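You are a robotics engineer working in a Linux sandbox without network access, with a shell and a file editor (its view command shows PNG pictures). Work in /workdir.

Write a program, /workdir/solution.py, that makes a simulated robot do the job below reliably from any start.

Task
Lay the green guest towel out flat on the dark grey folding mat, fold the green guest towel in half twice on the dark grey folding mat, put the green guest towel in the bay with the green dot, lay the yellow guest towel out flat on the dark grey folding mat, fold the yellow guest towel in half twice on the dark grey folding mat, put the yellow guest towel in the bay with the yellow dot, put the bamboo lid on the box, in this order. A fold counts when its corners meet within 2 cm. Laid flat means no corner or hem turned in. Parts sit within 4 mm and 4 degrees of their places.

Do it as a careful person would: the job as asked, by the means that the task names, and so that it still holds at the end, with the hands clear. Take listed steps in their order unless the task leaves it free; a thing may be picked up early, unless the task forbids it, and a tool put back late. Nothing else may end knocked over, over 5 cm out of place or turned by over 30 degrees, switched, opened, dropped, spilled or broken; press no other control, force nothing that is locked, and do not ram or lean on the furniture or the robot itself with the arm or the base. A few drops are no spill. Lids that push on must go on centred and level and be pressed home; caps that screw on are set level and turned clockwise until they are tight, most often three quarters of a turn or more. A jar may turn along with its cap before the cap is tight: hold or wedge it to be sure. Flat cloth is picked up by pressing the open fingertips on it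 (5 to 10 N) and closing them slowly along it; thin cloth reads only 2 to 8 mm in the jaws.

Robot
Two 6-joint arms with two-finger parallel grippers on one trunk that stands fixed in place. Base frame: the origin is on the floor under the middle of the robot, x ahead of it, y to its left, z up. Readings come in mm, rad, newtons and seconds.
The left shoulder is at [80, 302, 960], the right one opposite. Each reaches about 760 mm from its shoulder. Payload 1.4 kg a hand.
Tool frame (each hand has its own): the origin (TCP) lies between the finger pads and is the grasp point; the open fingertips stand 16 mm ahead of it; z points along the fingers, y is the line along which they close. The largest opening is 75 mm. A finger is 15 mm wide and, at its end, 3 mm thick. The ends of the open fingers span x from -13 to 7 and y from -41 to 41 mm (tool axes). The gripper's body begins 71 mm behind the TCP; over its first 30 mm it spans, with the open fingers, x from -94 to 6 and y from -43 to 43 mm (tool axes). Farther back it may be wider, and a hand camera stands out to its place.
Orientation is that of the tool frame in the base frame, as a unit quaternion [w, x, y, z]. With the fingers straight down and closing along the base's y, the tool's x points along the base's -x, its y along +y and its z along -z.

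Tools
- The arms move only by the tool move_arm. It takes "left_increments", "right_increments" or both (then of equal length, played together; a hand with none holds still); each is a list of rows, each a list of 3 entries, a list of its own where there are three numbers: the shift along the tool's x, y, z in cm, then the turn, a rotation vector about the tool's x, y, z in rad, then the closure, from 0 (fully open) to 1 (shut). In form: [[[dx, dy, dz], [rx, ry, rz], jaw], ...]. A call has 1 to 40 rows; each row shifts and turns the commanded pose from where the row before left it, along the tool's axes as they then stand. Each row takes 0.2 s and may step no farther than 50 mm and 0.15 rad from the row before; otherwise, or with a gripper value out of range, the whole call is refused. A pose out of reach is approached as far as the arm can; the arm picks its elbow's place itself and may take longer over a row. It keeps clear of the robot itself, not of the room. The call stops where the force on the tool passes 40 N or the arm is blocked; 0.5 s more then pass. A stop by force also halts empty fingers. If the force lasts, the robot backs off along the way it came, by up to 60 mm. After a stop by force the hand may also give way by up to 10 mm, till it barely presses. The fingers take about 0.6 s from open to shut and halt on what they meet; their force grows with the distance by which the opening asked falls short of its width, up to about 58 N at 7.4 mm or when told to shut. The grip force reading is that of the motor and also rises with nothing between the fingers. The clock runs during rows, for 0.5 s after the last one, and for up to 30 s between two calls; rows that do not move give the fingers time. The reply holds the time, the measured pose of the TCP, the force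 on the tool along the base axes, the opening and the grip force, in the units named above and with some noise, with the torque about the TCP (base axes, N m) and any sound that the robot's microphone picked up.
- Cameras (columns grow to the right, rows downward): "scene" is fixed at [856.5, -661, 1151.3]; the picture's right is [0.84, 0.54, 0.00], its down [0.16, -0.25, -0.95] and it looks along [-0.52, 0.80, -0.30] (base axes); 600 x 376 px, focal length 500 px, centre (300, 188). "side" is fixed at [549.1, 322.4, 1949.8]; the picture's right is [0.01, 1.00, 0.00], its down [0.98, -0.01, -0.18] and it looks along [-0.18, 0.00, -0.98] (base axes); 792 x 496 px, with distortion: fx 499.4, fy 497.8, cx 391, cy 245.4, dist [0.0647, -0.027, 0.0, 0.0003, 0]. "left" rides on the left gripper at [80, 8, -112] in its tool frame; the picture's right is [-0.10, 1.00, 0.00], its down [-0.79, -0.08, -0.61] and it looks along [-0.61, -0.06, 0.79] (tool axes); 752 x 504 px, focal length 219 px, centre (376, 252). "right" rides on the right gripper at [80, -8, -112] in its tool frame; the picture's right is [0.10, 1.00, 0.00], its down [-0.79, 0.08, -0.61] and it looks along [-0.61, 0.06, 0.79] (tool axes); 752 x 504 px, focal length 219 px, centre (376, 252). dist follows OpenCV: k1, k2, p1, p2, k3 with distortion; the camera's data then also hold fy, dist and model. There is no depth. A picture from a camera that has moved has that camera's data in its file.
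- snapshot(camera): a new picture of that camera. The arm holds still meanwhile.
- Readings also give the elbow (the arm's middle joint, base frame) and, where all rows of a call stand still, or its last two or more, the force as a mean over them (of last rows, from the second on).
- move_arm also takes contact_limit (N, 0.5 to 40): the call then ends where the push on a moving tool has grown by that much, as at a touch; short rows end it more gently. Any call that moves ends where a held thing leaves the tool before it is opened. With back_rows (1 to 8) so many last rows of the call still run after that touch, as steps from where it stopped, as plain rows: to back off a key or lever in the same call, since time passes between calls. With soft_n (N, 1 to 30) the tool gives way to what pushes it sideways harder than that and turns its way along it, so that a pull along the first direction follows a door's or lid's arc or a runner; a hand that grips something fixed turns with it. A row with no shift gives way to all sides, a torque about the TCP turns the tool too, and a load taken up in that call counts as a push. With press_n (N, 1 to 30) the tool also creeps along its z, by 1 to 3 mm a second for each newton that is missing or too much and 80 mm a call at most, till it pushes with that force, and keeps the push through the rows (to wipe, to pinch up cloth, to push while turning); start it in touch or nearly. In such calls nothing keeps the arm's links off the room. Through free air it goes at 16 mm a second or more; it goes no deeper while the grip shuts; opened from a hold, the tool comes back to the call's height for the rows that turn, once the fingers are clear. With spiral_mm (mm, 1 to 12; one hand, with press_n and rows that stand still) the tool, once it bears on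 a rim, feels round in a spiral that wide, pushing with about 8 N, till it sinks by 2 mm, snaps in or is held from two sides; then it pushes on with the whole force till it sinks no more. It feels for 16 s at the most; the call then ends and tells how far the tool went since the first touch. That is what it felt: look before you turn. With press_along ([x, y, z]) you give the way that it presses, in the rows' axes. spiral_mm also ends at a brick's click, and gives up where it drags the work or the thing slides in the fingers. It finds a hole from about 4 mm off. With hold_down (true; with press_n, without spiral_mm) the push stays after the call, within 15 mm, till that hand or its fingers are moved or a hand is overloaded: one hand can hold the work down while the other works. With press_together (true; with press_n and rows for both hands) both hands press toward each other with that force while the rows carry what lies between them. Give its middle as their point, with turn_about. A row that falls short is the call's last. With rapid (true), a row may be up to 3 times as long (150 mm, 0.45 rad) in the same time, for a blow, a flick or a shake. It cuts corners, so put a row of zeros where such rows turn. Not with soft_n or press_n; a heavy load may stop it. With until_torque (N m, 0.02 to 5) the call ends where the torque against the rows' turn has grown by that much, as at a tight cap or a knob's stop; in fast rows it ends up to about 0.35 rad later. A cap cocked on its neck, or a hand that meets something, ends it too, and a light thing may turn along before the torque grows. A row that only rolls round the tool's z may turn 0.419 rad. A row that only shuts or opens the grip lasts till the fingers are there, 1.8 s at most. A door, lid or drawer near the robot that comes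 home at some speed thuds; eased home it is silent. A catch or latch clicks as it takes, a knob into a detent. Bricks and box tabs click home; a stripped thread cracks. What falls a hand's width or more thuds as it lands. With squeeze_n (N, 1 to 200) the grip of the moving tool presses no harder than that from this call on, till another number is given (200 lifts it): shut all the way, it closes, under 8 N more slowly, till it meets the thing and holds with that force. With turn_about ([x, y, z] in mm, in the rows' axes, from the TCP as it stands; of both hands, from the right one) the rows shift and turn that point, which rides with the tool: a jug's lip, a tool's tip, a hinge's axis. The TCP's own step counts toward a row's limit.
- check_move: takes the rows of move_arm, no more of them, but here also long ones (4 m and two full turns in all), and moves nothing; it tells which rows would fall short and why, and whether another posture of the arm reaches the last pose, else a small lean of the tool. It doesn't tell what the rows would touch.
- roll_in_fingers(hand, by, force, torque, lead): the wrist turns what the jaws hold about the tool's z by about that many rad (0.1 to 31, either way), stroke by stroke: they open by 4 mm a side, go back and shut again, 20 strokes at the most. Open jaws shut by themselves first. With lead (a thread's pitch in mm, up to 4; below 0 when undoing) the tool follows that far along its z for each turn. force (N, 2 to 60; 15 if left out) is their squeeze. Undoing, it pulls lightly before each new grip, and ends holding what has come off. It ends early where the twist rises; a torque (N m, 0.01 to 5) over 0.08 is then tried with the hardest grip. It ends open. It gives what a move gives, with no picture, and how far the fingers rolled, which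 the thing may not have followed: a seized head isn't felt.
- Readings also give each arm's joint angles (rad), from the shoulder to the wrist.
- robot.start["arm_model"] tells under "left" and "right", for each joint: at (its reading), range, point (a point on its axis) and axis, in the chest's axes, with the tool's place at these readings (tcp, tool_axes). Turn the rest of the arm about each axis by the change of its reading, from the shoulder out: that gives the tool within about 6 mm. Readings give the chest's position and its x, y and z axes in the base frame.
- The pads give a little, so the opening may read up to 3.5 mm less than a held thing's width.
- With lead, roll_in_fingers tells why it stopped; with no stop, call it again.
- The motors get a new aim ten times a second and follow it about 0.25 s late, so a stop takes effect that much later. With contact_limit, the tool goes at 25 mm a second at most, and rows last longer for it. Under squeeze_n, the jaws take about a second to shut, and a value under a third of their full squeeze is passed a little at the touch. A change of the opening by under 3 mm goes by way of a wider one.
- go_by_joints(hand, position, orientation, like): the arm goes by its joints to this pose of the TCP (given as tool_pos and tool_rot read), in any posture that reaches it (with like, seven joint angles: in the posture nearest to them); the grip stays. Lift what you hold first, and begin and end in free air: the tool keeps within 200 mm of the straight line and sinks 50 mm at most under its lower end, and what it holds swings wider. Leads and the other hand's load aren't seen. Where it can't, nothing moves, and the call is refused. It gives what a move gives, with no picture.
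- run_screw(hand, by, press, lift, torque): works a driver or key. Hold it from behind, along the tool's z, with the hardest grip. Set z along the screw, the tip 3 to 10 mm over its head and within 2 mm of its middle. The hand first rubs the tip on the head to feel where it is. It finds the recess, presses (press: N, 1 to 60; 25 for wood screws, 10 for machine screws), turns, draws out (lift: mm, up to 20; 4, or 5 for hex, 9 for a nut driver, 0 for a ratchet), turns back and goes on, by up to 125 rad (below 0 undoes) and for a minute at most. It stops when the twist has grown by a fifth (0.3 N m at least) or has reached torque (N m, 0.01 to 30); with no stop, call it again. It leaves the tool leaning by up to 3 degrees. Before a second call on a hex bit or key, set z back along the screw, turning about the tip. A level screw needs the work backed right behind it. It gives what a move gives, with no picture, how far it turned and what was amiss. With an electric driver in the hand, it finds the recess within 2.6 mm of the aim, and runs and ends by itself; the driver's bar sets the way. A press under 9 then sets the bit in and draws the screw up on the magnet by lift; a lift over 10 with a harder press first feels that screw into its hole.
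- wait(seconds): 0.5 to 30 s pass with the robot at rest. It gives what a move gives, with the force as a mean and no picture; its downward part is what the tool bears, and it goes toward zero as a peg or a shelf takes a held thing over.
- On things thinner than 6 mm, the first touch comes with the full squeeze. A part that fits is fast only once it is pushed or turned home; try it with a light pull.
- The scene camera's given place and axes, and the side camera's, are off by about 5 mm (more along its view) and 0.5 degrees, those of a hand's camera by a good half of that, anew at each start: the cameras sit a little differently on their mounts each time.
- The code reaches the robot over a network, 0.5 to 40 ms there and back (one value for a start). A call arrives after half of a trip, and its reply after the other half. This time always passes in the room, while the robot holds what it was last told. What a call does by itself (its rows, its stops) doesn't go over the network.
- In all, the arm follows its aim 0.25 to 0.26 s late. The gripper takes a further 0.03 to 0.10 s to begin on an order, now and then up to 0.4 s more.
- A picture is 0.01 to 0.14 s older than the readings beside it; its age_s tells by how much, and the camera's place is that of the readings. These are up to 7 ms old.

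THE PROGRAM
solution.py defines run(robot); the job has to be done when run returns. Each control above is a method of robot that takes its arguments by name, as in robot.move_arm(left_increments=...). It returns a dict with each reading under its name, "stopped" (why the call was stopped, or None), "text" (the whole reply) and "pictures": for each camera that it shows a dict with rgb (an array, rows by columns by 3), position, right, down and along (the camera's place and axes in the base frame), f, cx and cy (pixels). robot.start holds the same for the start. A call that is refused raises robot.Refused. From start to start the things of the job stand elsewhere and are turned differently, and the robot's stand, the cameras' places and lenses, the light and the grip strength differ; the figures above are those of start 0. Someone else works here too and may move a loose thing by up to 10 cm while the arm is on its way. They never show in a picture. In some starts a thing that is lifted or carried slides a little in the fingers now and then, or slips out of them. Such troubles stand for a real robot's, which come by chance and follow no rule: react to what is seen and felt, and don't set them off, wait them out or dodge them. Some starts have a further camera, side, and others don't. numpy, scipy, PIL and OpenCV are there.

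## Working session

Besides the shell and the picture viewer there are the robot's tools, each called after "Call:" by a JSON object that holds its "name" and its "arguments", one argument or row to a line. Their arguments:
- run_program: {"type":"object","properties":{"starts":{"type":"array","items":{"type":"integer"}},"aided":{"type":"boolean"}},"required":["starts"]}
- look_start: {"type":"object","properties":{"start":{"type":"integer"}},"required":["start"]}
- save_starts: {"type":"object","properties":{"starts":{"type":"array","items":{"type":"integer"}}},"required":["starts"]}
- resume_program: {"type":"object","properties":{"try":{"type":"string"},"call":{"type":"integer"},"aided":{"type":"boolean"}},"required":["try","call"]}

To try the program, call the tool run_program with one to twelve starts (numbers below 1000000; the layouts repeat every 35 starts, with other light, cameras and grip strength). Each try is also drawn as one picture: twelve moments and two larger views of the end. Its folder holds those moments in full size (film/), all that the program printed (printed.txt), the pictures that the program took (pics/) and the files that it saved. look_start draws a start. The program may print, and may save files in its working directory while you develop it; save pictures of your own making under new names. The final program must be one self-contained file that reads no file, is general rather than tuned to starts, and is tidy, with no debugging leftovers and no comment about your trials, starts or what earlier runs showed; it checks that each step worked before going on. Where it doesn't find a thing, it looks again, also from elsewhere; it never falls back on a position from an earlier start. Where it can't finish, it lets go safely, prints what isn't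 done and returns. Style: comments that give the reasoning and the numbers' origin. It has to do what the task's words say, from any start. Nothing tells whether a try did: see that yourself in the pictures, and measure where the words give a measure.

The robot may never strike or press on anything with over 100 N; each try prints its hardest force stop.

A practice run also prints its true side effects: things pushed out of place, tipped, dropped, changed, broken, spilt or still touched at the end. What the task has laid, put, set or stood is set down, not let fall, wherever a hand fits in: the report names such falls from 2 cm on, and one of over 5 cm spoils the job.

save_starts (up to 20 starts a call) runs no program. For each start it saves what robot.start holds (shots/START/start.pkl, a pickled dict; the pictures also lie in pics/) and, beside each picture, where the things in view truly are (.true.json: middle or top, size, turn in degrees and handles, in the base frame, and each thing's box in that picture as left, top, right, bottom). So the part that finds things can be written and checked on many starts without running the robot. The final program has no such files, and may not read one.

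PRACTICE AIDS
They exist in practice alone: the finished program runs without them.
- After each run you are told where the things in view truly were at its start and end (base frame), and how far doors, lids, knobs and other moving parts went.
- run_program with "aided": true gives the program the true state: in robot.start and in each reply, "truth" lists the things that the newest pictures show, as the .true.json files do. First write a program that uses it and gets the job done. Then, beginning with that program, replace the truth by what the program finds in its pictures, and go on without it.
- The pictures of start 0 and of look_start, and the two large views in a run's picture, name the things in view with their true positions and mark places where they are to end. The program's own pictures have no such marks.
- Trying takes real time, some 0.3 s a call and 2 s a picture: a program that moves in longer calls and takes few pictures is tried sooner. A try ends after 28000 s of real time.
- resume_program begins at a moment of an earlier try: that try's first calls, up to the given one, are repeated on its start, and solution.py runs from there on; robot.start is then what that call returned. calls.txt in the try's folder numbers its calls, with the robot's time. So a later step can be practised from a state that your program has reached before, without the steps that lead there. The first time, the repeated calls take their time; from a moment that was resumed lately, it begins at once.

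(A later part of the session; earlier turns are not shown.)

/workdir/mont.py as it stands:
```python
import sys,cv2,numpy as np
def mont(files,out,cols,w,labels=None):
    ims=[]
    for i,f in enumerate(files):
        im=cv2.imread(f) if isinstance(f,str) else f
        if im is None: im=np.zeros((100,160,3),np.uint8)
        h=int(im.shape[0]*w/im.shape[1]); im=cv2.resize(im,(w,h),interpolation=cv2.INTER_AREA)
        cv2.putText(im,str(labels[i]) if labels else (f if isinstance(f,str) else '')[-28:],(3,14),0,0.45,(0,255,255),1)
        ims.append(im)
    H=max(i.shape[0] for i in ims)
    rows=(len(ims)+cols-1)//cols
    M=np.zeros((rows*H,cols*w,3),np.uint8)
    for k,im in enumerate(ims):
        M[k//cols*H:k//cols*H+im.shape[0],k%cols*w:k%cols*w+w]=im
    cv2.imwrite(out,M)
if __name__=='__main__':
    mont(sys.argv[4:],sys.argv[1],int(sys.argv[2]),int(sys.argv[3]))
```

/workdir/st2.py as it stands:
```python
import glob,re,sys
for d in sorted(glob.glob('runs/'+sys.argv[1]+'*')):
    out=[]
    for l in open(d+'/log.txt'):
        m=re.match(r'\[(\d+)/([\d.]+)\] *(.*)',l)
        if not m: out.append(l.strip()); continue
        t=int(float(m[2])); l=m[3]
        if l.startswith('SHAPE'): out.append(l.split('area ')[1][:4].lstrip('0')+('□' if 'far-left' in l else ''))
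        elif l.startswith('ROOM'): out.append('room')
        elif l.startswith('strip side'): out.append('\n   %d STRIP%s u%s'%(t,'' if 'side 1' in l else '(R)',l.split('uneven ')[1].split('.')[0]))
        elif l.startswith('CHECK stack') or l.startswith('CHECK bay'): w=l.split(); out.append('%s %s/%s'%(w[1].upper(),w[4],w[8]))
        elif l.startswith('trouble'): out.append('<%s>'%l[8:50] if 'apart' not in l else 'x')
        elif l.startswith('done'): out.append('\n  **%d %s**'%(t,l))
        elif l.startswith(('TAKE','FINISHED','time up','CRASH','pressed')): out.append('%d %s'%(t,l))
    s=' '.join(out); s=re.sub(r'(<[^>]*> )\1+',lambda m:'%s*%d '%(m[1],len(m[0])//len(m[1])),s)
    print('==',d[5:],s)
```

```bash
cd /workdir && python st2.py 067 2>&1 | cut -c1-260 | head -120
```

```text
== 067_start178 .45 room .45 1.03□ 1.06□ <the towel clings to the left hand> *11 .24 382 time up
== 067_start180 .44 room .44 1.03□ 1.07□ 
   145 STRIP u29 x .54 .56 .58 .59 .60 <a move ended early: stopped in row 8 (left> .47 .70 1.04□ 1.07□ 
   453 STRIP u20 475 time up
== 067_start182 .22 room .22 .30 .53 .38 .43 .72 .53 .61 1.04□ 
   362 STRIP u17 STACK 18/21 BAY 23/23 
  **426 done green** .36 <a move ended early: out of reach> .36 506 time up
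== 067_start184 114 pressed -3.16 -3.99 129 pressed -2.98 -3.47 145 pressed -2.92 -3.47 160 pressed -2.7 -3.4 176 pressed -2.61 -3.42 192 pressed -2.76 -3.08 208 pressed -2.72 -3.38 223 pressed -2.56 -2.89 239 pressed -2.47 -2.9 254 pressed -2.38 -2.92 270 pre
== 067_start186 .49 room .49 1.05□ 1.07□ 
   132 STRIP(R) u22 x 1.04□ 
   223 STRIP(R) u18 STACK 18/18 BAY 17/37 
  **294 done green** .36 .53 .60 1.04□ 1.07□ 463 time up
== 067_start188 <the knob is not in the fingers> *3 183 pressed -3.45 -4.49 198 pressed -3.35 -4.35 214 pressed -3.37 -4.5 229 pressed -3.1 -4.45 244 pressed -3.09 -4.14 259 pressed -3.27 -4.42 275 pressed -3.12 -4.19 291 pressed -3.14 -4.35 306 pressed -2.92 
== 067_start189 .26 room .26 .49 .74 .88 1.02□ 1.06□ 
   258 STRIP u14 STACK 15/16 BAY 17/16 
  **323 done green** .40 .50 1.05□ 1.06 448 time up
== 067_start191 .43 room .43 1.04□ 1.07□ 
   152 STRIP(R) u27 x 1.05□ 
   225 STRIP(R) u22 x 1.04□ 
   310 STRIP(R) u17 STACK 17/17 BAY 14/16 
  **377 done green** .32 .40 .41 491 time up
== 067_start195 .45 room .45 .91 .86 1.06□ 
   251 STRIP u18 STACK 16/17 BAY 21/125 
  **324 done green** .39 .85 .92 461 time up
== 067_start197 .43 room .43 room .43 1.06□ 
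   137 STRIP(R) u17 STACK 20/19 BAY 14/16 
  **205 done green** .33 .86 1.02□ 1.04□ 
   328 STRIP(R) u16 STACK 12/13 BAY 16/21 
  **404 done yellow** 502 pressed -2.22 -3.58 508 FINISHED
== 067_start201 .47 room .47 1.02 1.04□ 
   158 STRIP(R) u29 x 1.07□ 
   241 STRIP(R) u18 STACK 23/26 x .49 .46 .98□ 1.02□ 1.01□ 1.04□ 1.04□ 1.03□ 1.07□ 
   473 STRIP(R) u12 STACK 16/18 536 time up
== 067_start207 .44 room .44 1.05□ 1.06□ 
   167 STRIP u32 x 1.05□ 
   250 STRIP(R) u23 x 1.07□ 
   333 STRIP(R) u19 STACK 19/21 BAY 25/34 x 403 TAKE OUT .40 .47 501 time up
```

```bash
cd /workdir && cat src/i_pack.py
```

```text
# ---------------------------------------------------------------------------------------------
# Box and lid
# ---------------------------------------------------------------------------------------------

# From the stack's open end to the inner fingertip, and from the bottom layer's end, which slips out under 37 mm.
STACK_FLAP, BOTTOM_FLAP = 50.0, 43.0
STACK_BEYOND = 16.0     # the outer fingertip stands this far beyond the end
STACK_ASIDE = 28.0      # from the middle of the open end toward the corners
STACK_SKEW = 0.19       # held off its middle, the stack hangs askew by this angle
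# How far short of its place the pinched end is, and how high over the table; the stack hangs by 105 mm.
STOW_PATH = ((72, 108), (50, 86), (22, 61), (0, 34), (0, 26))


def walls(box):
    """The box's sides and its divider."""
    long, short = CASE
    return ([Block(box.point(0, y * (short - WALL / 2)), box.yaw, (long, WALL / 2), BOX_TOP) for y in (-1, 1)]
            + [Block(box.point(x * (long - WALL / 2), 0), box.yaw, (WALL / 2, short), BOX_TOP) for x in (-1, 0, 1)])


def on_rim(views, bay, colour):
    """Whether, in all views that show it, some stretch of the walls' top has the tint of the towel in the bay from one
    side to the other. On a scale from the wood (0) to the towel (1), bare walls stay under 0.2."""
    rim = Outline(rectangle(*bay.half - WALL / 2, 0, BAMBOO_EDGE)).placed(at(bay.p, bay.top), bay.R)
    across, along = (axis[:, None, None] for axis in (np.cross(rim.along, UP), rim.along))
    band = rim.points[:, None, None] + across * np.arange(-6, 7, 1.5)[:, None, None] + along * np.linspace(-8, 8, 9)[:, None]
    middle = Map(Block(bay.p, bay.yaw, (25, 25), TABLE + 5 * LAYER), 5.0).points
    shares = []
    for view in views:
        tint, towel = (cloth_tint(view.sample(view.pixels(points)), colour) for points in (band.reshape(len(band), -1, 3), middle))
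        tint = tint.reshape(band.shape[:3]).mean(2).min(1)
        if np.isfinite(tint).any() and np.isfinite(towel).any():
            shares.append((tint - np.nanmedian(tint)) / max(np.nanmedian(towel) - np.nanmedian(tint), 0.05))
    return bool(shares) and bool((np.fmin.reduce(shares) > 0.6).any())


class Packer(Folder):
    """Puts folded towels into the box, and the lid on it."""

    open_corner = None      # of the towel last laid in a bay: the directions of its hems and of its open end

    def bay(self, colour):
        return self.box.point(-BAY if colour == "green" else BAY, 0)

    def find_box(self):
        views = []
        for turn in (0, 0.35, -0.35):
            views += self.survey(self.box.p, turn)
            with contextlib.suppress(Trouble):
                self.box = self.box_in(views)
                return
        raise Trouble("the box was not found")

    def put_away(self, colour, stack, end, short):
        """A stack that no hand can take to its bay from where it lies is first slid to the nearest place where one can.
        Its bottom layer ends by short before its open end."""
        flap = np.clip(BOTTOM_FLAP + short, STACK_FLAP, OPEN - 11)
        self.find_box()
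        for _ in range(3):
            if self.stow(colour, stack, end, flap):
                return
            self.slide(colour, stack, lambda there: self.stowing(colour, there, end, flap))
            stack, end = self.find_stack(colour, stack.yaw, end)
        raise Trouble("no hand reaches both the folded towel and its bay")

    def stowing(self, colour, stack, end, flap):
        """The best way to take a stack to its bay, None if there is none: the hand's stand on the stack and its opening,
        its waypoints to over the bay, down into it and out again, and the turn from the stack's place to the bay.
        The hand keeps its lean on the way, or the layers would twist in the pinch."""
        hems, width = stack.R[:, 0], min(flap + STACK_BEYOND, OPEN)
        inner = (stack.half[1] - flap) * end + STACK_ASIDE * hems       # the inner fingertip, from the stack's middle
        spot = stack.p + inner + width / 2 * end
        skew = STACK_SKEW * np.sign(np.cross(end, hems)[2])
        options = []
        for arm, yaw in itertools.product(self.arms, (stack.yaw, stack.yaw + np.pi)):
            least = level_lean(arm, spot, yaw, self.blocks, OPEN, 0, 8)
            for quarter, ahead in itertools.product(range(4 * (least is not None)), (6, 2, -2)):
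                # It lands centred if the pinch comes down 6 mm ahead of its place; the walls may not leave room for that.
                turn = wrap(self.box.yaw + quarter * np.pi / 2 - stack.yaw)
                grip = self.bay(colour) + rot(UP * turn) @ (inner + ahead * end - 5 * hems)
                way = rot(UP * (turn + skew)) @ end
                put = level_lean(arm, grip + 18 * way, yaw + turn + skew, walls(self.box), 45, least, 24)
                if put is not None and abs((take := level_lean(arm, spot, yaw, self.blocks, OPEN, put, 8)) - put) < 0.16:
                    options.append((abs(take) + 3 * abs(take - put) + 0.3 * abs(turn) - 0.03 * ahead, arm, facing(yaw, take),
                                    facing(yaw + turn + skew, put), grip, way, rot(UP * turn)))
        for cost, arm, take, put, grip, way, turn in sorted(options, key=lambda option: option[0]):
            stands = {arm: (spot, tipped(take, -end, END_TILT))}
            over = [Way(touching(spot - 35 * end, take, 70), take, 0, 0), Way(touching(spot - 80 * end, take, 185), take),
                    Way(touching(grip - 72 * way, put, 185), put)]
            down = [Way(touching(grip - short * way, put, height), put) for short, height in STOW_PATH]
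            # The inner finger stays while they open, so that the flap can only fall outward.
            out = [Way(touching(grip + beyond * way, put, height), put, 45) for beyond, height in ((18, 26), (26, 86), (26, 136))]
            with self.among(walls(self.box) + [self.lid]):
                if self.route(standing(stands, 70, width=width),
                              [standing(stands, 8, push=9)] + [{arm: pose} for pose in over + down + out]):
                    self.note('stow', arm.name, cost, take[:, 2], put[:, 2], turn[0], (grip - self.bay(colour)) @ turn @ end)
                    return stands, width, over, down, out, turn
        return None

    def stow(self, colour, stack, end, flap):
        """Pinch the stack's open end as that of the strip before, which locks its four layers together near their
        corners. It hangs from there, and is laid into its bay with the creased side first."""
        stowing = self.stowing(colour, stack, end, flap)
        if stowing is None:
            return False
        stands, width, over, down, out, turn = stowing
        arm, = stands
        self.note("flap", float(flap))
        self.pinch(stands, [width], height=8, push=9)
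        self.places[colour] = self.work.p
        with self.among(walls(self.box)):
            try:
                self.move({arm: over}, step=30, rest=1)
                self.check_hold([arm])
                self.look(arm)
                self.note("over bay", colour, turn @ stack.R[:, 0], turn @ end)
                self.settle([arm], 2.0)
                self.move({arm: down}, step=15)
                self.settle([arm], 3.0)
            except Trouble:
                if arm.width > HOLDING:
                    self.trail(arm)
                raise
            self.open_corner = turn @ stack.R[:, 0], turn @ end
            self.move({arm: out[0]}, rows=4, rest=1)
            self.move({arm: out[1:]}, step=15)
        self.outlines.pop(colour)
        self.note("stowed", colour, *self.open_corner)
        return True

    def check_bay(self, colour):
        corner = at(self.bay(colour) + 60 * sum(self.open_corner), BOX_FLOOR + 4.3 * LAYER)
        corners = self.open_corners(colour, corner, *self.open_corner, 2 * LAYER)
        # Four layers this thick do not meet within 10 mm: if they seem to, the lower ones lie hidden, and likely far off.
        apart = farthest(corners) if farthest(corners) > 10 else 25
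        self.note("apart", apart, self.tolerance + 1.5)
        if apart > self.tolerance + 1.5:
            raise Trouble("the towel's corners have come apart in the bay")
        if on_rim(self.survey(self.box.p), Block(self.bay(colour), self.box.yaw, (BAY, CASE[1]), BOX_TOP), colour):
            raise Trouble("a layer of the towel hangs over the rim of its bay")

    def take_out(self, colour):
        """Pinch the top layer in the bay, toward its corner, and lay the towel out on the mat."""
        options = [(abs(lean) + dist(spot, arm.foot) / 1000 - out / 25 - 0.5 * (eighth % 2), arm, spot, facing(yaw, lean))
                   for out in (35, 25, 15) for spot in [self.bay(colour) + out * sum(self.open_corner or ())]
                   for arm in self.arms for eighth in range(8) for yaw in [self.box.yaw + eighth * np.pi / 4]
                   for lean in [level_lean(arm, spot, yaw, walls(self.box), PINCH_WIDTH, 0.1, 12)] if lean is not None]
        if not options:
            raise Trouble("no hand reaches into the bay")
        _, arm, spot, R = min(options, key=lambda option: option[0])
        with self.among(walls(self.box)):
            self.pinch({arm: (spot, R)}, **{**PEEL, "height": 14})
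            self.places[colour], self.open_corner = self.work.p, None
            self.trail(arm)

    def find_lid(self, rise=0.0):
        """Look at the lid from above and from the side; if it is not where it was, over the whole table."""
        arm = min(self.arms, key=lambda arm: dist(self.lid.p, arm.foot))
        views = []
        for x, y, z, yaw, lean in ((-20, -90 * arm.side, 230, 0.5 * arm.side, 0.3), (-10, 0, 200, 0, 0.25)):
            p = at(self.lid.p, TABLE + z + rise) + self.work.R @ vec(x, y, 0)
            p = arm.nearer(vec(max(p[0], 280), p[1], p[2]), 0.6)
            self.reach({arm: Way(p, arm.downward(p, self.work.yaw + yaw, lean), OPEN, 0)})
            views.append(self.look(arm))
        try:
            self.lid = self.lid_in(views, Block(self.lid.p, self.lid.yaw, (320, 240), TABLE), rise, [] if rise else [self.box])
        except Trouble:
            if rise:
                raise
            views = [view for y in (-250, 0, 250) for view in self.survey(self.mat.point(0, y))]
            self.lid = self.lid_in(views, self.whole_table(), 0, [self.box])

    def knob_stands(self, arm, lid, rise=0.0):
        """The hand's poses on the knob, in the lid's frame, that it can reach there: fingertips 5 mm over the plate."""
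        poses = []
        for lean in np.arange(-0.3, 0.76, 0.075):
            for turn in (0, np.pi):
                R = facing(turn, lean)
                p = UP * (PLUG + PLATE + 5) - TIP * R[:, 2] + 3 * R[:, 0]
                if all(can_stand(arm, lid.point(*p) + UP * (rise + up), lid.R @ R, [], 45) for up in (0, 45)):
                    poses.append((round(lean, 3), p, R))
        return poses

    def lid_grip(self, rise, target, target_rise):
        """The arm and its pose on the knob with which the lid can be taken to target; None if no arm reaches both."""
        options = [(abs(lean - 0.1) + dist(target.p, arm.foot) / 1000, arm, p, R, goal) for arm in self.arms
                   for lean, p, R in self.knob_stands(arm, self.lid, rise)
                   for goal in (target, Block(target.p, target.yaw + np.pi, CASE, target.top))
                   if any(np.allclose(R, other) for _, _, other in self.knob_stands(arm, goal, target_rise))]
        return min(options, key=lambda option: option[0])[1:] if options else None

    def move_lid(self, rise, target, target_rise):
        """Carry the lid by its knob, low over the table, from rise to target. False if no arm reaches both."""
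        grip = self.lid_grip(rise, target, target_rise)
        if grip is None:
            return False
        arm, p, R, goal = grip
        start = self.lid

        def holding(lid, height, **rest):
            return {arm: Way(lid.point(*p) + UP * height, lid.R @ R, **rest)}

        def beside_box(lid):
            """Next to the box, on the side where that lid is."""
            return Block(self.box.point(0, np.sign(self.box.local(lid.p)[1]) * (2 * CASE[1] + 35)), goal.yaw, CASE, TABLE)

        with self.among([]):
            self.reach(holding(start, rise + 70, width=50))
            self.look(arm)
            self.move(holding(start, rise + 25), step=25)
            self.settle([arm], 1.0)
            self.move(holding(start, rise), rows=3)
            self.settle([arm], 1.5)
            self.move({arm: Way(width=0)}, rest=1)
            self.note("knob", arm.width)
            if not 12 < arm.width < 28:
                raise Trouble("the knob is not in the fingers")
            try:
                # The arm sags by some 12 mm under the lid.
                self.move(holding(start, rise + 35), step=15)
                if rise:
                    self.move(holding(beside_box(goal), rise + 35), step=20)
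                if target_rise:
                    self.move(holding(beside_box(start), 35), step=25)
                    self.move(holding(beside_box(start), target_rise + 35), step=15)
                self.move(holding(goal, target_rise + 35), step=20, rest=1)
                self.settle([arm], 1.0)
                self.look(arm)
                self.note("lifted", arm)
                self.move(holding(goal, target_rise + PLUG + 4), step=10)
                self.settle([arm], 0.7)
                self.note("lifted", arm)
                # The push bends the arm aside, so the plug goes in first. If one end of it stands on the rim, the knob
                # is 4 mm higher than when it is seated, and the lid is shifted until it drops in.
                for x, y in ((0, 0), (8, 0), (-8, 0), (0, 6), (0, -6)):
                    shifted_lid = Block(goal.point(x, y), goal.yaw, CASE, goal.top)
                    self.move(holding(shifted_lid, target_rise, push=2), rows=4)
                    if not target_rise:
                        break
                    self.move(holding(shifted_lid, target_rise, push=15), rows=3, rest=1)
                    seated = arm.pose[0][2] < arm.goal[0][2]
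                    self.note("lifted", arm)
                    self.move({arm: Way(push=0)}, rows=2)
                    if seated:
                        break
            finally:
                # Wherever the carrying ended, the lid is under the hand.
                held_p, held_R = arm.pose
                turn = held_R @ R.T
                self.lid = Block(held_p - turn @ p, bearing(turn[:, 0]), CASE, TABLE + PLUG + PLATE)
                self.lid.top += SEAT * self.box.covers(self.lid.p)
            self.move({arm: Way(width=50, push=0)}, rest=1)
            self.move(holding(goal, target_rise + 70), step=25)
        return True

    def press_lid(self):
        """Press either end of the lid home with the fingertips. Returns how far each end stands over its seat."""
        heights = []
        seated = BOX_TOP + PLATE - TABLE
        for x in (-130, 130):
            spot = self.box.point(x, 0)
            arm = min(self.arms, key=lambda arm: dist(spot, arm.foot))
            while spot[0] < 285:        # nearer than this, the hand would meet the robot
                spot = spot + 5 * unit(self.box.p - spot)
            stands = {arm: (spot, arm.leaned(at(spot, BOX_TOP + 70), facing(arm.outward(spot), 0.1), 0.3))}
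            self.reach(standing(stands, seated + 55, width=0, push=0))
            self.look(arm)
            with self.among([]):
                self.move(standing(stands, seated + 15), step=25)
                self.move(standing(stands, seated + 3, push=12), rows=4, rest=1)
                heights.append(arm.tip[2] - TABLE - seated)
                self.move(standing(stands, seated + 55, push=0), rows=3)
        self.note("pressed", *heights)
        return heights

    def lid_sits(self):
        heights = self.press_lid()
        self.find_lid(SEAT)
        # Pressed, a seated lid reads 1 to 5 mm under its height; an end whose plug is on the rim, 7 mm more.
        # The plug centres a seated lid, so its place is checked only to within what both estimates may be off.
        return max(heights) < 1.5 and dist(self.lid.p, self.box.p) < 8 and abs(wrap(self.lid.yaw - self.box.yaw, np.pi)) < 0.04

    def put_lid_on(self):
        """Where no arm reaches both the lid and the box, or the lid does not sit, it goes by way of the mat."""
        stopover = Block(self.work.p, self.box.yaw, CASE, TABLE)
        for _ in range(8):
            try:
                if self.box.covers(self.lid.p):
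                    if self.lid_sits():
                        return
                    self.move_lid(SEAT, stopover, 0)
                    continue
                self.find_lid()
                if self.lid_grip(0, self.box, SEAT):
                    self.find_box()
                if not (self.move_lid(0, self.box, SEAT) or self.move_lid(0, stopover, 0)):
                    break
            except Trouble as trouble:
                self.recover(trouble)
        raise Trouble("the lid is not on the box")
```

```bash
cd /workdir && cat src/j_job.py
```

```text
# ---------------------------------------------------------------------------------------------
# The job
# ---------------------------------------------------------------------------------------------

ALLOWANCE = 23000.0     # of the 28000 s of real time that there are; the rest is for the round under way and the lid
TRIES = 50              # at folding one towel; they bound the work where time is plentiful
# While what share of time and tries is left, a towel's corners may be seen how far apart. The measure is good to 2 mm,
# so the first figures keep to the task's 20 mm; the last ones settle for less rather than leave it out of the box.
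TOLERANCES = ((0.2, 19), (0.1, 20), (0.05, 22), (0, 60))


class Job(Packer):

    def do_towel(self, colour, waiting, until):
        """Flat, folded twice, into its bay; whatever comes out uneven is opened and begun again from the flat towel,
        until that time by the clock."""
        self.waiting, self.open_corner = waiting, None
        self.work = self.choose_work()
        carried = boxed = False
        for tried in range(TRIES):
            left = min((until - time.monotonic()) / ALLOWANCE, 1 - tried / TRIES)
            self.tolerance = next((apart for share, apart in TOLERANCES if left > share), None)
            if self.tolerance is None:
                break
            try:
                if boxed:
                    boxed = False
                    self.take_out(colour)
                tips = self.lay_flat(colour)
                carried = False
                try:
                    stack = self.fold_twice(colour, tips)
                except Uneven as uneven:
                    self.note("trouble", str(uneven))
                    self.places[colour] = self.work.p
                    self.lay_out(uneven.grips)
                    continue
                carried = True
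                self.put_away(colour, *stack)
                boxed = True
                self.check_bay(colour)
                self.note("done", colour)
                return
            except Trouble as trouble:
                # A towel that is not on the table has slipped out of the fingers in its bay.
                boxed = boxed or (carried and isinstance(trouble, Lost))
                self.recover(trouble)
        raise Trouble(f"the {colour} towel is not folded and in its bay")

    def work_through(self):
        begun = time.monotonic()
        steps = [("finding the mat, the box and the lid", self.get_bearings),
                 ("the green towel", lambda: self.do_towel("green", "yellow", begun + 0.8 * ALLOWANCE)),
                 ("the yellow towel", lambda: self.do_towel("yellow", None, begun + ALLOWANCE)),
                 ("the lid", self.put_lid_on)]
        for k, (_, step) in enumerate(steps):
            try:
                step()
            except Trouble as trouble:
                self.recover(trouble)
                print(f"Stopped: {trouble}. Not done: {', '.join(name for name, _ in steps[k:])}.")
                break
        with contextlib.suppress(Trouble):
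            self.reach({})


def run(robot):
    Job(robot).work_through()
```

```bash
cd /workdir && for s in 186 195; do echo == $s; grep -n -E "flap|stow|over bay|apart|done|STACK|BAY|corners" runs/067_start$s/log.txt | cut -c1-220 | tail -14; done; cat cb.py | head -60; cat rim.py | head -50
```

```text
== 186
18:[595/110.2]    pinched: corners along closing line [-101, -111, 93, 99] miss [1, 1] [-1, 0]
25:[680/132.9]    trouble the towel's corners lie 22 mm apart
34:[1145/201.0]    pinched: corners along closing line [-99, -99, 86, 102] miss [-1, 2] [-1, 0]
43:[1417/243.3]    end right way -1 flap 39.39 moved 190.57 z 30.08
49:[1476/258.4]    stow right 0.93 [0.6, -0.1, -0.8] [-0.1, 0.6, -0.8] [-0.1, -1.0, 0.0] 12.22
50:[1476/258.4]    flap 58.22
54:[1619/275.8]    over bay e [17, -17, -49, -25] n [17, -17, -1, 11] z [11, 172, 210, 192] XY 67 top 210
55:[1705/287.3]    stowed   e [-18, 18, 8, 18] n [1, -1, -8, 8] z [9, 9, 25, 13] XY 37 top 55
58:[1721/294.5]    done green
78:[2682/445.4]    pinched: corners along closing line [-114, 101, 95, -101] miss [-1, 2] [-2, 1]
== 195
29:[1326/229.9]    pinched: corners along closing line [99, -109, -111, 100] miss [-3, 0] [1, -2]
38:[1608/276.7]    end left way 1 flap 46.14 moved 181.74 z 31.25
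44:[1661/292.1]    stow left -0.17 [0.0, 0.0, -1.0] [0.0, 0.0, -1.0] [1.0, 0.0, 0.0] 15.17
45:[1661/292.1]    flap 56.08
47:[1735/307.5]    over bay e [-9, 9, 7, 1] n [33, -33, -31, -28] z [58, 192, 212, 233] XY 68 top 233
48:[1791/318.3]    stowed   e [-60, 60, 63, 44] n [19, -19, -7, 4] z [54, 9, 16, 16] XY 125 top 79
51:[1803/324.1]    done green
from cu import *
ims=[];lab=[]
for pre in sys.argv[1:]:
  for run,S,f,C in items(pre,'stack'):
    if not f['boxed']: continue
    v=masked(run,S,f['view']); ax=np.array([f['N'],f['E']]); o=at(C[-1],f['corner'][2]); st=np.arange(-60,35,0.35)
    col=v.sample(v.pixels(o+st[:,None,None]*ax[0]+st[:,None]*ax[1])); im=np.exp(np.nan_to_num(col))-4
    im=np.ascontiguousarray(np.clip(im*190/np.percentile(im[...,1],90),0,255).astype(np.uint8)[...,::-1])
    def px(p):
        q=v.p+(p-v.p)*(v.p[2]-o[2])/(v.p[2]-p[2]); return tuple(((((q-o)@ax.T)[::-1]+60)/0.35).astype(int))
    for k,p in enumerate(C): cv2.circle(im,px(p),3,((255,0,0),(255,255,0),(0,255,255),(0,0,255))[k],-1)
    try:
        P=Closeup(v,f['colour'],f['corner'],f['N'],f['E'],f['boxed']).corners(f['drop'])
        for k,p in enumerate(P): cv2.circle(im,px(p-UP*f['drop']*(k>0)),8,(255,0,255) if k else (0,0,255),1)
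    except Trouble: P=np.zeros((1,3))
    ims.append(im); lab.append('%s %d/%d top%s'%(run[14:],farthest(P),farthest(C),((P[0]-f['corner'])@ax.T).astype(int).tolist()))
mont(ims,'view/a.png',7,270,lab)
import sys,glob,pickle,re
from dev import *
from top import view
from mont import mont
def over_rim(views,box,centre,colour):
    rim=Outline(rectangle(BAY/2+BAY/2-WALL/4, CASE[1]-WALL/2,0,0)).placed(at(centre,BOX_TOP),box.R)
    band=rim.points[:,None,None]+np.cross(rim.along,UP)[:,None,None]*np.arange(-6,7,1.5)[:,None,None]+rim.along[:,None,None]*np.linspace(-8,8,9)[:,None]
    out=[];ref=[]
    for v in views:
        def tint(P):
            _,g,b=tints(v.sample(v.pixels(P)))
            return np.minimum(g,g-b) if colour=='green' else g-0.25*b
        T=tint(band.reshape(len(band),-1,3)).reshape(band.shape[:3]).mean(2).min(1)
        own=np.nanmedian(tint(Map(Block(centre,box.yaw,(25,25),TABLE+30),5).points)); wood=np.nanmedian(T)
        out.append((T-wood)/(own-wood)); ref.append((own,wood))
    return np.fmin.reduce(out),ref,out
for run in sorted(glob.glob('runs/06[35]*')):
    S=pickle.load(open(run+'/shots.pkl','rb')); St=pickle.load(open(run+'/states.pkl','rb')); log=open(run+'/log.txt').read()
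    for m in re.finditer(r'BOX #(\d+)',log):
        c=int(m[1]); ids=[k+1 for k,s in enumerate(S) if s['call'] in(c,c-1)]; d=St[min([k for k in St if k>c]or[max(St)])]; box=Block(*d['box'])
        for colour in COLOURS:
            if 'done '+colour not in log[:m.start()]: continue
            s,ref,o=over_rim([view(run,S,k) for k in ids],box,box.point(-BAY if colour=='green' else BAY,0),colour)
            print(run[5:],c,colour,len(ids),'top',np.sort(s[np.isfinite(s)])[-4:].round(2),'nan',np.isnan(s).sum(),np.round(ref,2).tolist())
```

```bash
cd /workdir && grep -n -E "trouble|stopped|force" runs/067_start178/log.txt | cut -c1-220 | head -40; for s in 184 188; do echo == $s; grep -E "LID ON|lid-box|trouble" runs/067_start$s/log.txt | cut -c1-200 | head -30; done
```

```text
6:[174/37.8] #39 R 2 [486, -158, 769] F [1.5, -0.1, -0.4] w 0.0 41.8 stopped in row 2 (right hand): the held thing left the tool; the commanded pose is now the measured one
7:[175/38.8]    closing a move ended early: stopped in row 2 (right hand): the held thing left the tool; the commanded pose is now the measured one
18:[711/134.4]    trouble the towel clings to the left hand
19:[793/146.3] #119 L 23 [392, 47, 1014] F [0.4, -6.7, -0.3] w 74.9 0.0 R 23 [400, -82, 948] F [-0.1, 5.2, -0.5] w 26.6 52.5 stopped in row 19 (right hand): the force on the tool passed its limit at 41 N (the readings ar
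20:[905/157.0]    trouble the towel clings to the left hand
21:[1037/174.2] #137 L 23 [398, 105, 988] F [0.0, -5.2, -0.4] w 74.9 0.0 R 23 [419, -138, 958] F [0.3, 6.5, -0.6] w 4.3 53.6 stopped in row 23 (left hand): the arm was blocked; the commanded pose is now the measured one
22:[1116/182.3]    trouble the towel clings to the left hand
23:[1249/195.3] #154 L 23 [403, 102, 986] F [0.7, -6.4, 0.8] w 74.9 0.1 R 23 [423, -133, 957] F [0.8, 7.3, 1.0] w 6.5 45.2 stopped in row 23 (right hand): the force on the tool passed its limit at 40 N (the readings are 
24:[1360/206.4]    trouble the towel clings to the left hand
25:[1487/219.2] #172 L 23 [403, 106, 990] F [0.4, -5.9, 0.5] w 74.9 0.0 R 23 [417, -136, 959] F [1.5, 8.1, -0.4] w 6.5 34.5 stopped in row 23 (right hand): the force on the tool passed its limit at 41 N (the readings are
26:[1588/230.0]    trouble the towel clings to the left hand
27:[1660/240.5] #190 L 23 [412, 107, 976] F [0.2, -0.2, 0.3] w 74.9 0.0 R 23 [417, -128, 901] F [0.2, 0.1, 0.0] w 0.0 41.9 stopped in row 13 (right hand): the held thing left the tool; the commanded pose is now the measu
28:[1700/247.6]    trouble the towel clings to the left hand
29:[1782/260.1] #207 L 23 [406, 66, 1014] F [1.9, -6.4, 0.8] w 74.9 0.1 R 23 [398, -98, 946] F [1.4, 7.6, -0.8] w 7.6 32.9 stopped in row 21 (right hand): the force on the tool passed its limit at 42 N (the readings are 
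30:[1858/270.5]    trouble the towel clings to the left hand
31:[1972/283.1] #225 L 23 [392, 78, 1003] F [1.8, -5.5, -0.3] w 74.9 0.0 R 23 [415, -115, 956] F [1.4, 7.6, -0.2] w 7.9 43.9 stopped in row 22 (right hand): the force on the tool passed its limit at 43 N (the readings ar
32:[2035/291.4]    trouble the towel clings to the left hand
33:[2205/315.2]    trouble the towel clings to the left hand
34:[2338/327.7] #260 L 23 [396, 100, 996] F [1.7, -6.2, 0.9] w 74.9 0.0 R 23 [407, -124, 961] F [1.7, 7.5, -1.1] w 5.8 35.8 stopped in row 22 (right hand): the force on the tool passed its limit at 43 N (the readings are
35:[2474/338.4]    trouble the towel clings to the left hand
36:[2590/352.4]    trouble the towel clings to the left hand
37:[2707/365.2] #293 L 23 [400, 87, 988] F [3.2, -1.7, 1.1] w 74.9 0.0 R 23 [411, -119, 950] F [1.5, 0.4, -0.4] w 4.0 54.3 stopped in row 21 (left hand): the force on the tool passed its limit at 41 N (the readings are f
== 184
[70/17.2]    est-true [0.4, 2.3] 0.54 lid-box [-8.0, -682.0] -2.0 z [740.0, 775.0] tilt 0 box [5.0, 360.0]
[308/41.5]    est-true [-1.4, 1.6] 0.44 lid-box [-8.0, -682.0] -2.0 z [740.0, 775.0] tilt 0 box [5.0, 360.0]
[349/60.9]    est-true [-8.5, 257.0] -0.92 lid-box [8.0, -255.0] 1.0 z [818.0, 855.0] tilt 0 box [5.0, 360.0]
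[361/66.8]    est-true [-7.5, 258.0] 0.08 lid-box [7.0, -256.0] 0.0 z [748.0, 783.0] tilt 0 box [5.0, 360.0]
[376/73.6]    est-true [-2.3, 1.6] 0.35 lid-box [6.0, -256.0] 0.0 z [740.0, 775.0] tilt 0 box [5.0, 360.0]
[419/92.8]    est-true [-1.5, 0.6] 1.06 lid-box [-2.0, 1.0] -1.0 z [824.0, 860.0] tilt 0 box [5.0, 360.0]
[431/97.7]    est-true [-2.5, -0.4] 0.06 lid-box [-1.0, 2.0] 0.0 z [800.0, 836.0] tilt 0 box [5.0, 360.0]
[439/100.4]    est-true [-2.5, 0.6] 0.06 lid-box [-1.0, 1.0] 0.0 z [787.0, 828.0] tilt 1 box [5.0, 360.0]
[472/118.1]    est-true [-1.8, 2.1] -0.86 lid-box [-1.0, 1.0] 0.0 z [787.0, 822.0] tilt 0 box [5.0, 360.0]
[472/118.1] LID ON
[472/118.1]    est-true [-1.8, 2.1] -0.86 lid-box [-1.0, 1.0] 0.0 z [787.0, 822.0] tilt 0 box [5.0, 360.0]
[503/133.5]    est-true [-1.8, 1.7] -0.88 lid-box [-1.0, 1.0] 0.0 z [787.0, 822.0] tilt 0 box [5.0, 360.0]
[503/133.5] LID ON
[503/133.5]    est-true [-1.8, 1.7] -0.88 lid-box [-1.0, 1.0] 0.0 z [787.0, 822.0] tilt 0 box [5.0, 360.0]
[532/148.9]    est-true [-1.7, 1.9] -1.0 lid-box [-1.0, 1.0] 0.0 z [787.0, 822.0] tilt 0 box [5.0, 360.0]
[532/148.9] LID ON
[532/148.9]    est-true [-1.7, 1.9] -1.0 lid-box [-1.0, 1.0] 0.0 z [787.0, 822.0] tilt 0 box [5.0, 360.0]
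[561/164.5]    est-true [-1.6, 1.9] -0.86 lid-box [-1.0, 1.0] 0.0 z [787.0, 822.0] tilt 0 box [5.0, 360.0]
[561/164.5] LID ON
[561/164.5]    est-true [-1.6, 1.9] -0.86 lid-box [-1.0, 1.0] 0.0 z [787.0, 822.0] tilt 0 box [5.0, 360.0]
[593/180.3]    est-true [-1.7, 2.0] -0.93 lid-box [-1.0, 1.0] 0.0 z [787.0, 822.0] tilt 0 box [5.0, 360.0]
[593/180.3] LID ON
[593/180.3]    est-true [-1.7, 2.0] -0.93 lid-box [-1.0, 1.0] 0.0 z [787.0, 822.0] tilt 0 box [5.0, 360.0]
[624/196.2]    est-true [-1.7, 1.8] -0.93 lid-box [-1.0, 1.0] 0.0 z [787.0, 822.0] tilt 0 box [5.0, 360.0]
[624/196.2] LID ON
[624/196.2]    est-true [-1.7, 1.8] -0.93 lid-box [-1.0, 1.0] 0.0 z [787.0, 822.0] tilt 0 box [5.0, 360.0]
[657/211.8]    est-true [-1.7, 1.9] -0.93 lid-box [-1.0, 1.0] 0.0 z [787.0, 822.0] tilt 0 box [5.0, 360.0]
[657/211.8] LID ON
[657/211.8]    est-true [-1.7, 1.9] -0.93 lid-box [-1.0, 1.0] 0.0 z [787.0, 822.0] tilt 0 box [5.0, 360.0]
[690/227.5]    est-true [-1.7, 1.7] -0.88 lid-box [-1.0, 1.0] 0.0 z [787.0, 822.0] tilt 0 box [5.0, 360.0]
== 188
[75/18.9]    est-true [-1.0, 0.1] 0.09 lid-box [-20.0, -724.0] 4.0 z [740.0, 775.0] tilt 0 box [5.0, 360.0]
[265/43.7]    est-true [-2.0, -0.2] 0.15 lid-box [-20.0, -724.0] 4.0 z [740.0, 775.0] tilt 0 box [5.0, 360.0]
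[297/58.7]    est-true [42.3, 368.6] 0.32 lid-box [-43.0, -366.0] 0.0 z [820.0, 858.0] tilt 0 box [5.0, 360.0]
[314/63.6]    est-true [42.3, 368.6] 0.32 lid-box [-43.0, -366.0] 0.0 z [753.0, 791.0] tilt 0 box [5.0, 360.0]
[332/70.7]    est-true [40.7, -62.1] 59.66 lid-box [-44.0, -367.0] 0.0 z [740.0, 778.0] tilt 1 box [5.0, 360.0]
[348/80.7]    trouble the knob is not in the fingers
[364/88.8]    est-true [39.1, -60.6] 63.26 lid-box [-44.0, -367.0] 0.0 z [740.0, 778.0] tilt 1 box [5.0, 360.0]
[398/104.6]    trouble the knob is not in the fingers
[416/113.3]    est-true [47.9, -62.2] 60.36 lid-box [-47.0, -365.0] 0.0 z [740.0, 777.0] tilt 1 box [5.0, 360.0]
[432/122.9]    trouble the knob is not in the fingers
[447/130.8]    est-true [40.9, -58.2] 66.36 lid-box [-47.0, -365.0] 0.0 z [740.0, 777.0] tilt 1 box [5.0, 360.0]
[468/138.8]    est-true [1.4, 2.0] -0.19 lid-box [-47.0, -365.0] 0.0 z [740.0, 777.0] tilt 1 box [5.0, 360.0]
[525/162.4]    est-true [0.6, 1.2] 0.21 lid-box [0.0, 2.0] 0.0 z [821.0, 859.0] tilt 1 box [5.0, 360.0]
[536/167.3]    est-true [-0.4, 1.2] 0.21 lid-box [1.0, 2.0] 0.0 z [800.0, 837.0] tilt 1 box [5.0, 360.0]
[544/170.0]    est-true [-1.4, 2.2] 0.21 lid-box [2.0, 1.0] 0.0 z [787.0, 828.0] tilt 1 box [5.0, 360.0]
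[576/187.3]    est-true [-3.2, 0.8] -0.02 lid-box [1.0, 1.0] 0.0 z [787.0, 822.0] tilt 0 box [5.0, 360.0]
[576/187.3] LID ON
[576/187.3]    est-true [-3.2, 0.8] -0.02 lid-box [1.0, 1.0] 0.0 z [787.0, 822.0] tilt 0 box [5.0, 360.0]
[609/202.5]    est-true [-3.1, 0.9] 0.03 lid-box [1.0, 1.0] 0.0 z [787.0, 822.0] tilt 0 box [5.0, 360.0]
[609/202.5] LID ON
[609/202.5]    est-true [-3.1, 0.9] 0.03 lid-box [1.0, 1.0] 0.0 z [787.0, 822.0] tilt 0 box [5.0, 360.0]
[638/217.6]    est-true [-3.0, 0.9] -0.02 lid-box [1.0, 1.0] 0.0 z [787.0, 822.0] tilt 0 box [5.0, 360.0]
[638/217.6] LID ON
[638/217.6]    est-true [-3.0, 0.9] -0.02 lid-box [1.0, 1.0] 0.0 z [787.0, 822.0] tilt 0 box [5.0, 360.0]
[671/232.9]    est-true [-3.0, 0.9] 0.01 lid-box [1.0, 1.0] 0.0 z [787.0, 822.0] tilt 0 box [5.0, 360.0]
[671/232.9] LID ON
[671/232.9]    est-true [-3.0, 0.9] 0.01 lid-box [1.0, 1.0] 0.0 z [787.0, 822.0] tilt 0 box [5.0, 360.0]
[705/248.2]    est-true [-3.2, 0.8] -0.01 lid-box [1.0, 1.0] 0.0 z [787.0, 822.0] tilt 0 box [5.0, 360.0]
[705/248.2] LID ON
[705/248.2]    est-true [-3.2, 0.8] -0.01 lid-box [1.0, 1.0] 0.0 z [787.0, 822.0] tilt 0 box [5.0, 360.0]
```

```bash
cd /workdir && python cb.py 067 && sed -n 50,60p runs/067_start186/log.txt | cut -c1-250; sed -n 44,53p runs/067_start195/log.txt | cut -c1-250; sed -n 1,22p runs/067_start178/log.txt | cut -c1-330
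```

```text
[1476/258.4]    flap 58.22
[1504/265.6] #210 R 7 [467, -148, 774] F [-8.2, -1.7, 22.9] w 52.5 0.2 stopped in row 2 (right hand): the force on the tool passed its limit at 40 N (the readings are from after the stop); the commanded pose is now the me
[1526/267.6]    closing a move ended early: stopped in row 2 (right hand): the force on the tool passed its limit at 40 N (the readings are from after the stop); the commanded pose is now the measured one
[1556/270.4]    pinch 74.22 [('r', 8.2)]
[1619/275.8]    over bay e [17, -17, -49, -25] n [17, -17, -1, 11] z [11, 172, 210, 192] XY 67 top 210
[1705/287.3]    stowed   e [-18, 18, 8, 18] n [1, -1, -8, 8] z [9, 9, 25, 13] XY 37 top 55
[1705/287.3] STOWED #223 off bay (e,n) [-13.4, -1.2] box moved [2.6, -1.3]
[1714/291.5] CHECK bay #226 seen 17 only 17 true 37 tol 24.5 out 12
[1721/294.5]    done green
[1737/300.3] SHAPE 6 #238 yellow area 0.36 PART open 0.43 top 784 at [-43, -278]
[1737/300.3]    choice 0.0 c1:29 h0:74
[1661/292.1]    stow left -0.17 [0.0, 0.0, -1.0] [0.0, 0.0, -1.0] [1.0, 0.0, 0.0] 15.17
[1661/292.1]    flap 56.08
[1709/303.8]    pinch 72.08 [('l', 8.6)]
[1735/307.5]    over bay e [-9, 9, 7, 1] n [33, -33, -31, -28] z [58, 192, 212, 233] XY 68 top 233
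[1791/318.3]    stowed   e [-60, 60, 63, 44] n [19, -19, -7, 4] z [54, 9, 16, 16] XY 125 top 79
[1791/318.3] STOWED #216 off bay (e,n) [-14.3, 0.3] box moved [-2.6, -0.7]
[1797/321.2] CHECK bay #219 seen 21 only 21 true 125 tol 24.5 out 12
[1803/324.1]    done green
[1816/329.5] SHAPE 6 #231 yellow area 0.39 PART open 0.4 top 783 at [-33, -286]
[1816/329.5]    choice 0.0 c1:29 c3:37
[73/18.4] LID #19 score 0.97 doubt 0.5
[73/18.4]    est-true [0.7, 1.9] 0.2 lid-box [4.0, -684.0] -5.0 z [740.0, 775.0] tilt 0 box [5.0, 360.0]
[74/18.4] mat [3.0, -3.0] 0.0 work [-40.0, 95.0] 0 towel box [-0.5, 1.1] 0.0 lid [0.7, 1.9] 0.2 fits [216, 221, 124, 168, 174, 197, 105, 113, 201, 214]
[87/22.7] SHAPE 1 #23 green area 0.45 whole open 0.42 top 794 at [112, 59]
[106/27.2] ROOM #31 yellow area 0.56 depth 73.75
[174/37.8] #39 R 2 [486, -158, 769] F [1.5, -0.1, -0.4] w 0.0 41.8 stopped in row 2 (right hand): the held thing left the tool; the commanded pose is now the measured one
[175/38.8]    closing a move ended early: stopped in row 2 (right hand): the held thing left the tool; the commanded pose is now the measured one
[179/39.7]    pinch 32.0 [('r', 0.0)]
[216/46.0]    pinch 41.0 [('r', 3.2)]
[345/57.8] SHAPE 2 #52 green area 0.45 whole open 0.42 top 794 at [112, 58]
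[345/57.8]    choice 0.0 c2:32 c3:17
[419/73.8]    pinch 32.0 [('l', 3.6), ('r', 5.4)]
[452/79.8]    taut 206.12 236.22 -1.0
[500/90.5] SHAPE 3 #74 green area 1.03 whole open 0.97 top 756 far-left-near-right [253, 246, 257, 257] diag 355 362 at [-2, 10]
[526/100.2] SHAPE 4 #84 green area 1.06 whole open 0.99 top 748 far-left-near-right [254, 258, 256, 256] diag 363 361 at [1, 12]
[612/119.9]    pinch 55.0 [('l', 7.6), ('r', 5.8)]
[617/119.9]    pinched: corners along closing line [-106, -106, 97, 104] miss [1, -1] [-1, 0]
[711/134.4]    trouble the towel clings to the left hand
[793/146.3] #119 L 23 [392, 47, 1014] F [0.4, -6.7, -0.3] w 74.9 0.0 R 23 [400, -82, 948] F [-0.1, 5.2, -0.5] w 26.6 52.5 stopped in row 19 (right hand): the force on the tool passed its limit at 41 N (the readings are from after the stop); the commanded pose is now the m
[905/157.0]    trouble the towel clings to the left hand
[1037/174.2] #137 L 23 [398, 105, 988] F [0.0, -5.2, -0.4] w 74.9 0.0 R 23 [419, -138, 958] F [0.3, 6.5, -0.6] w 4.3 53.6 stopped in row 23 (left hand): the arm was blocked; the commanded pose is now the measured one
[1116/182.3]    trouble the towel clings to the left hand
```

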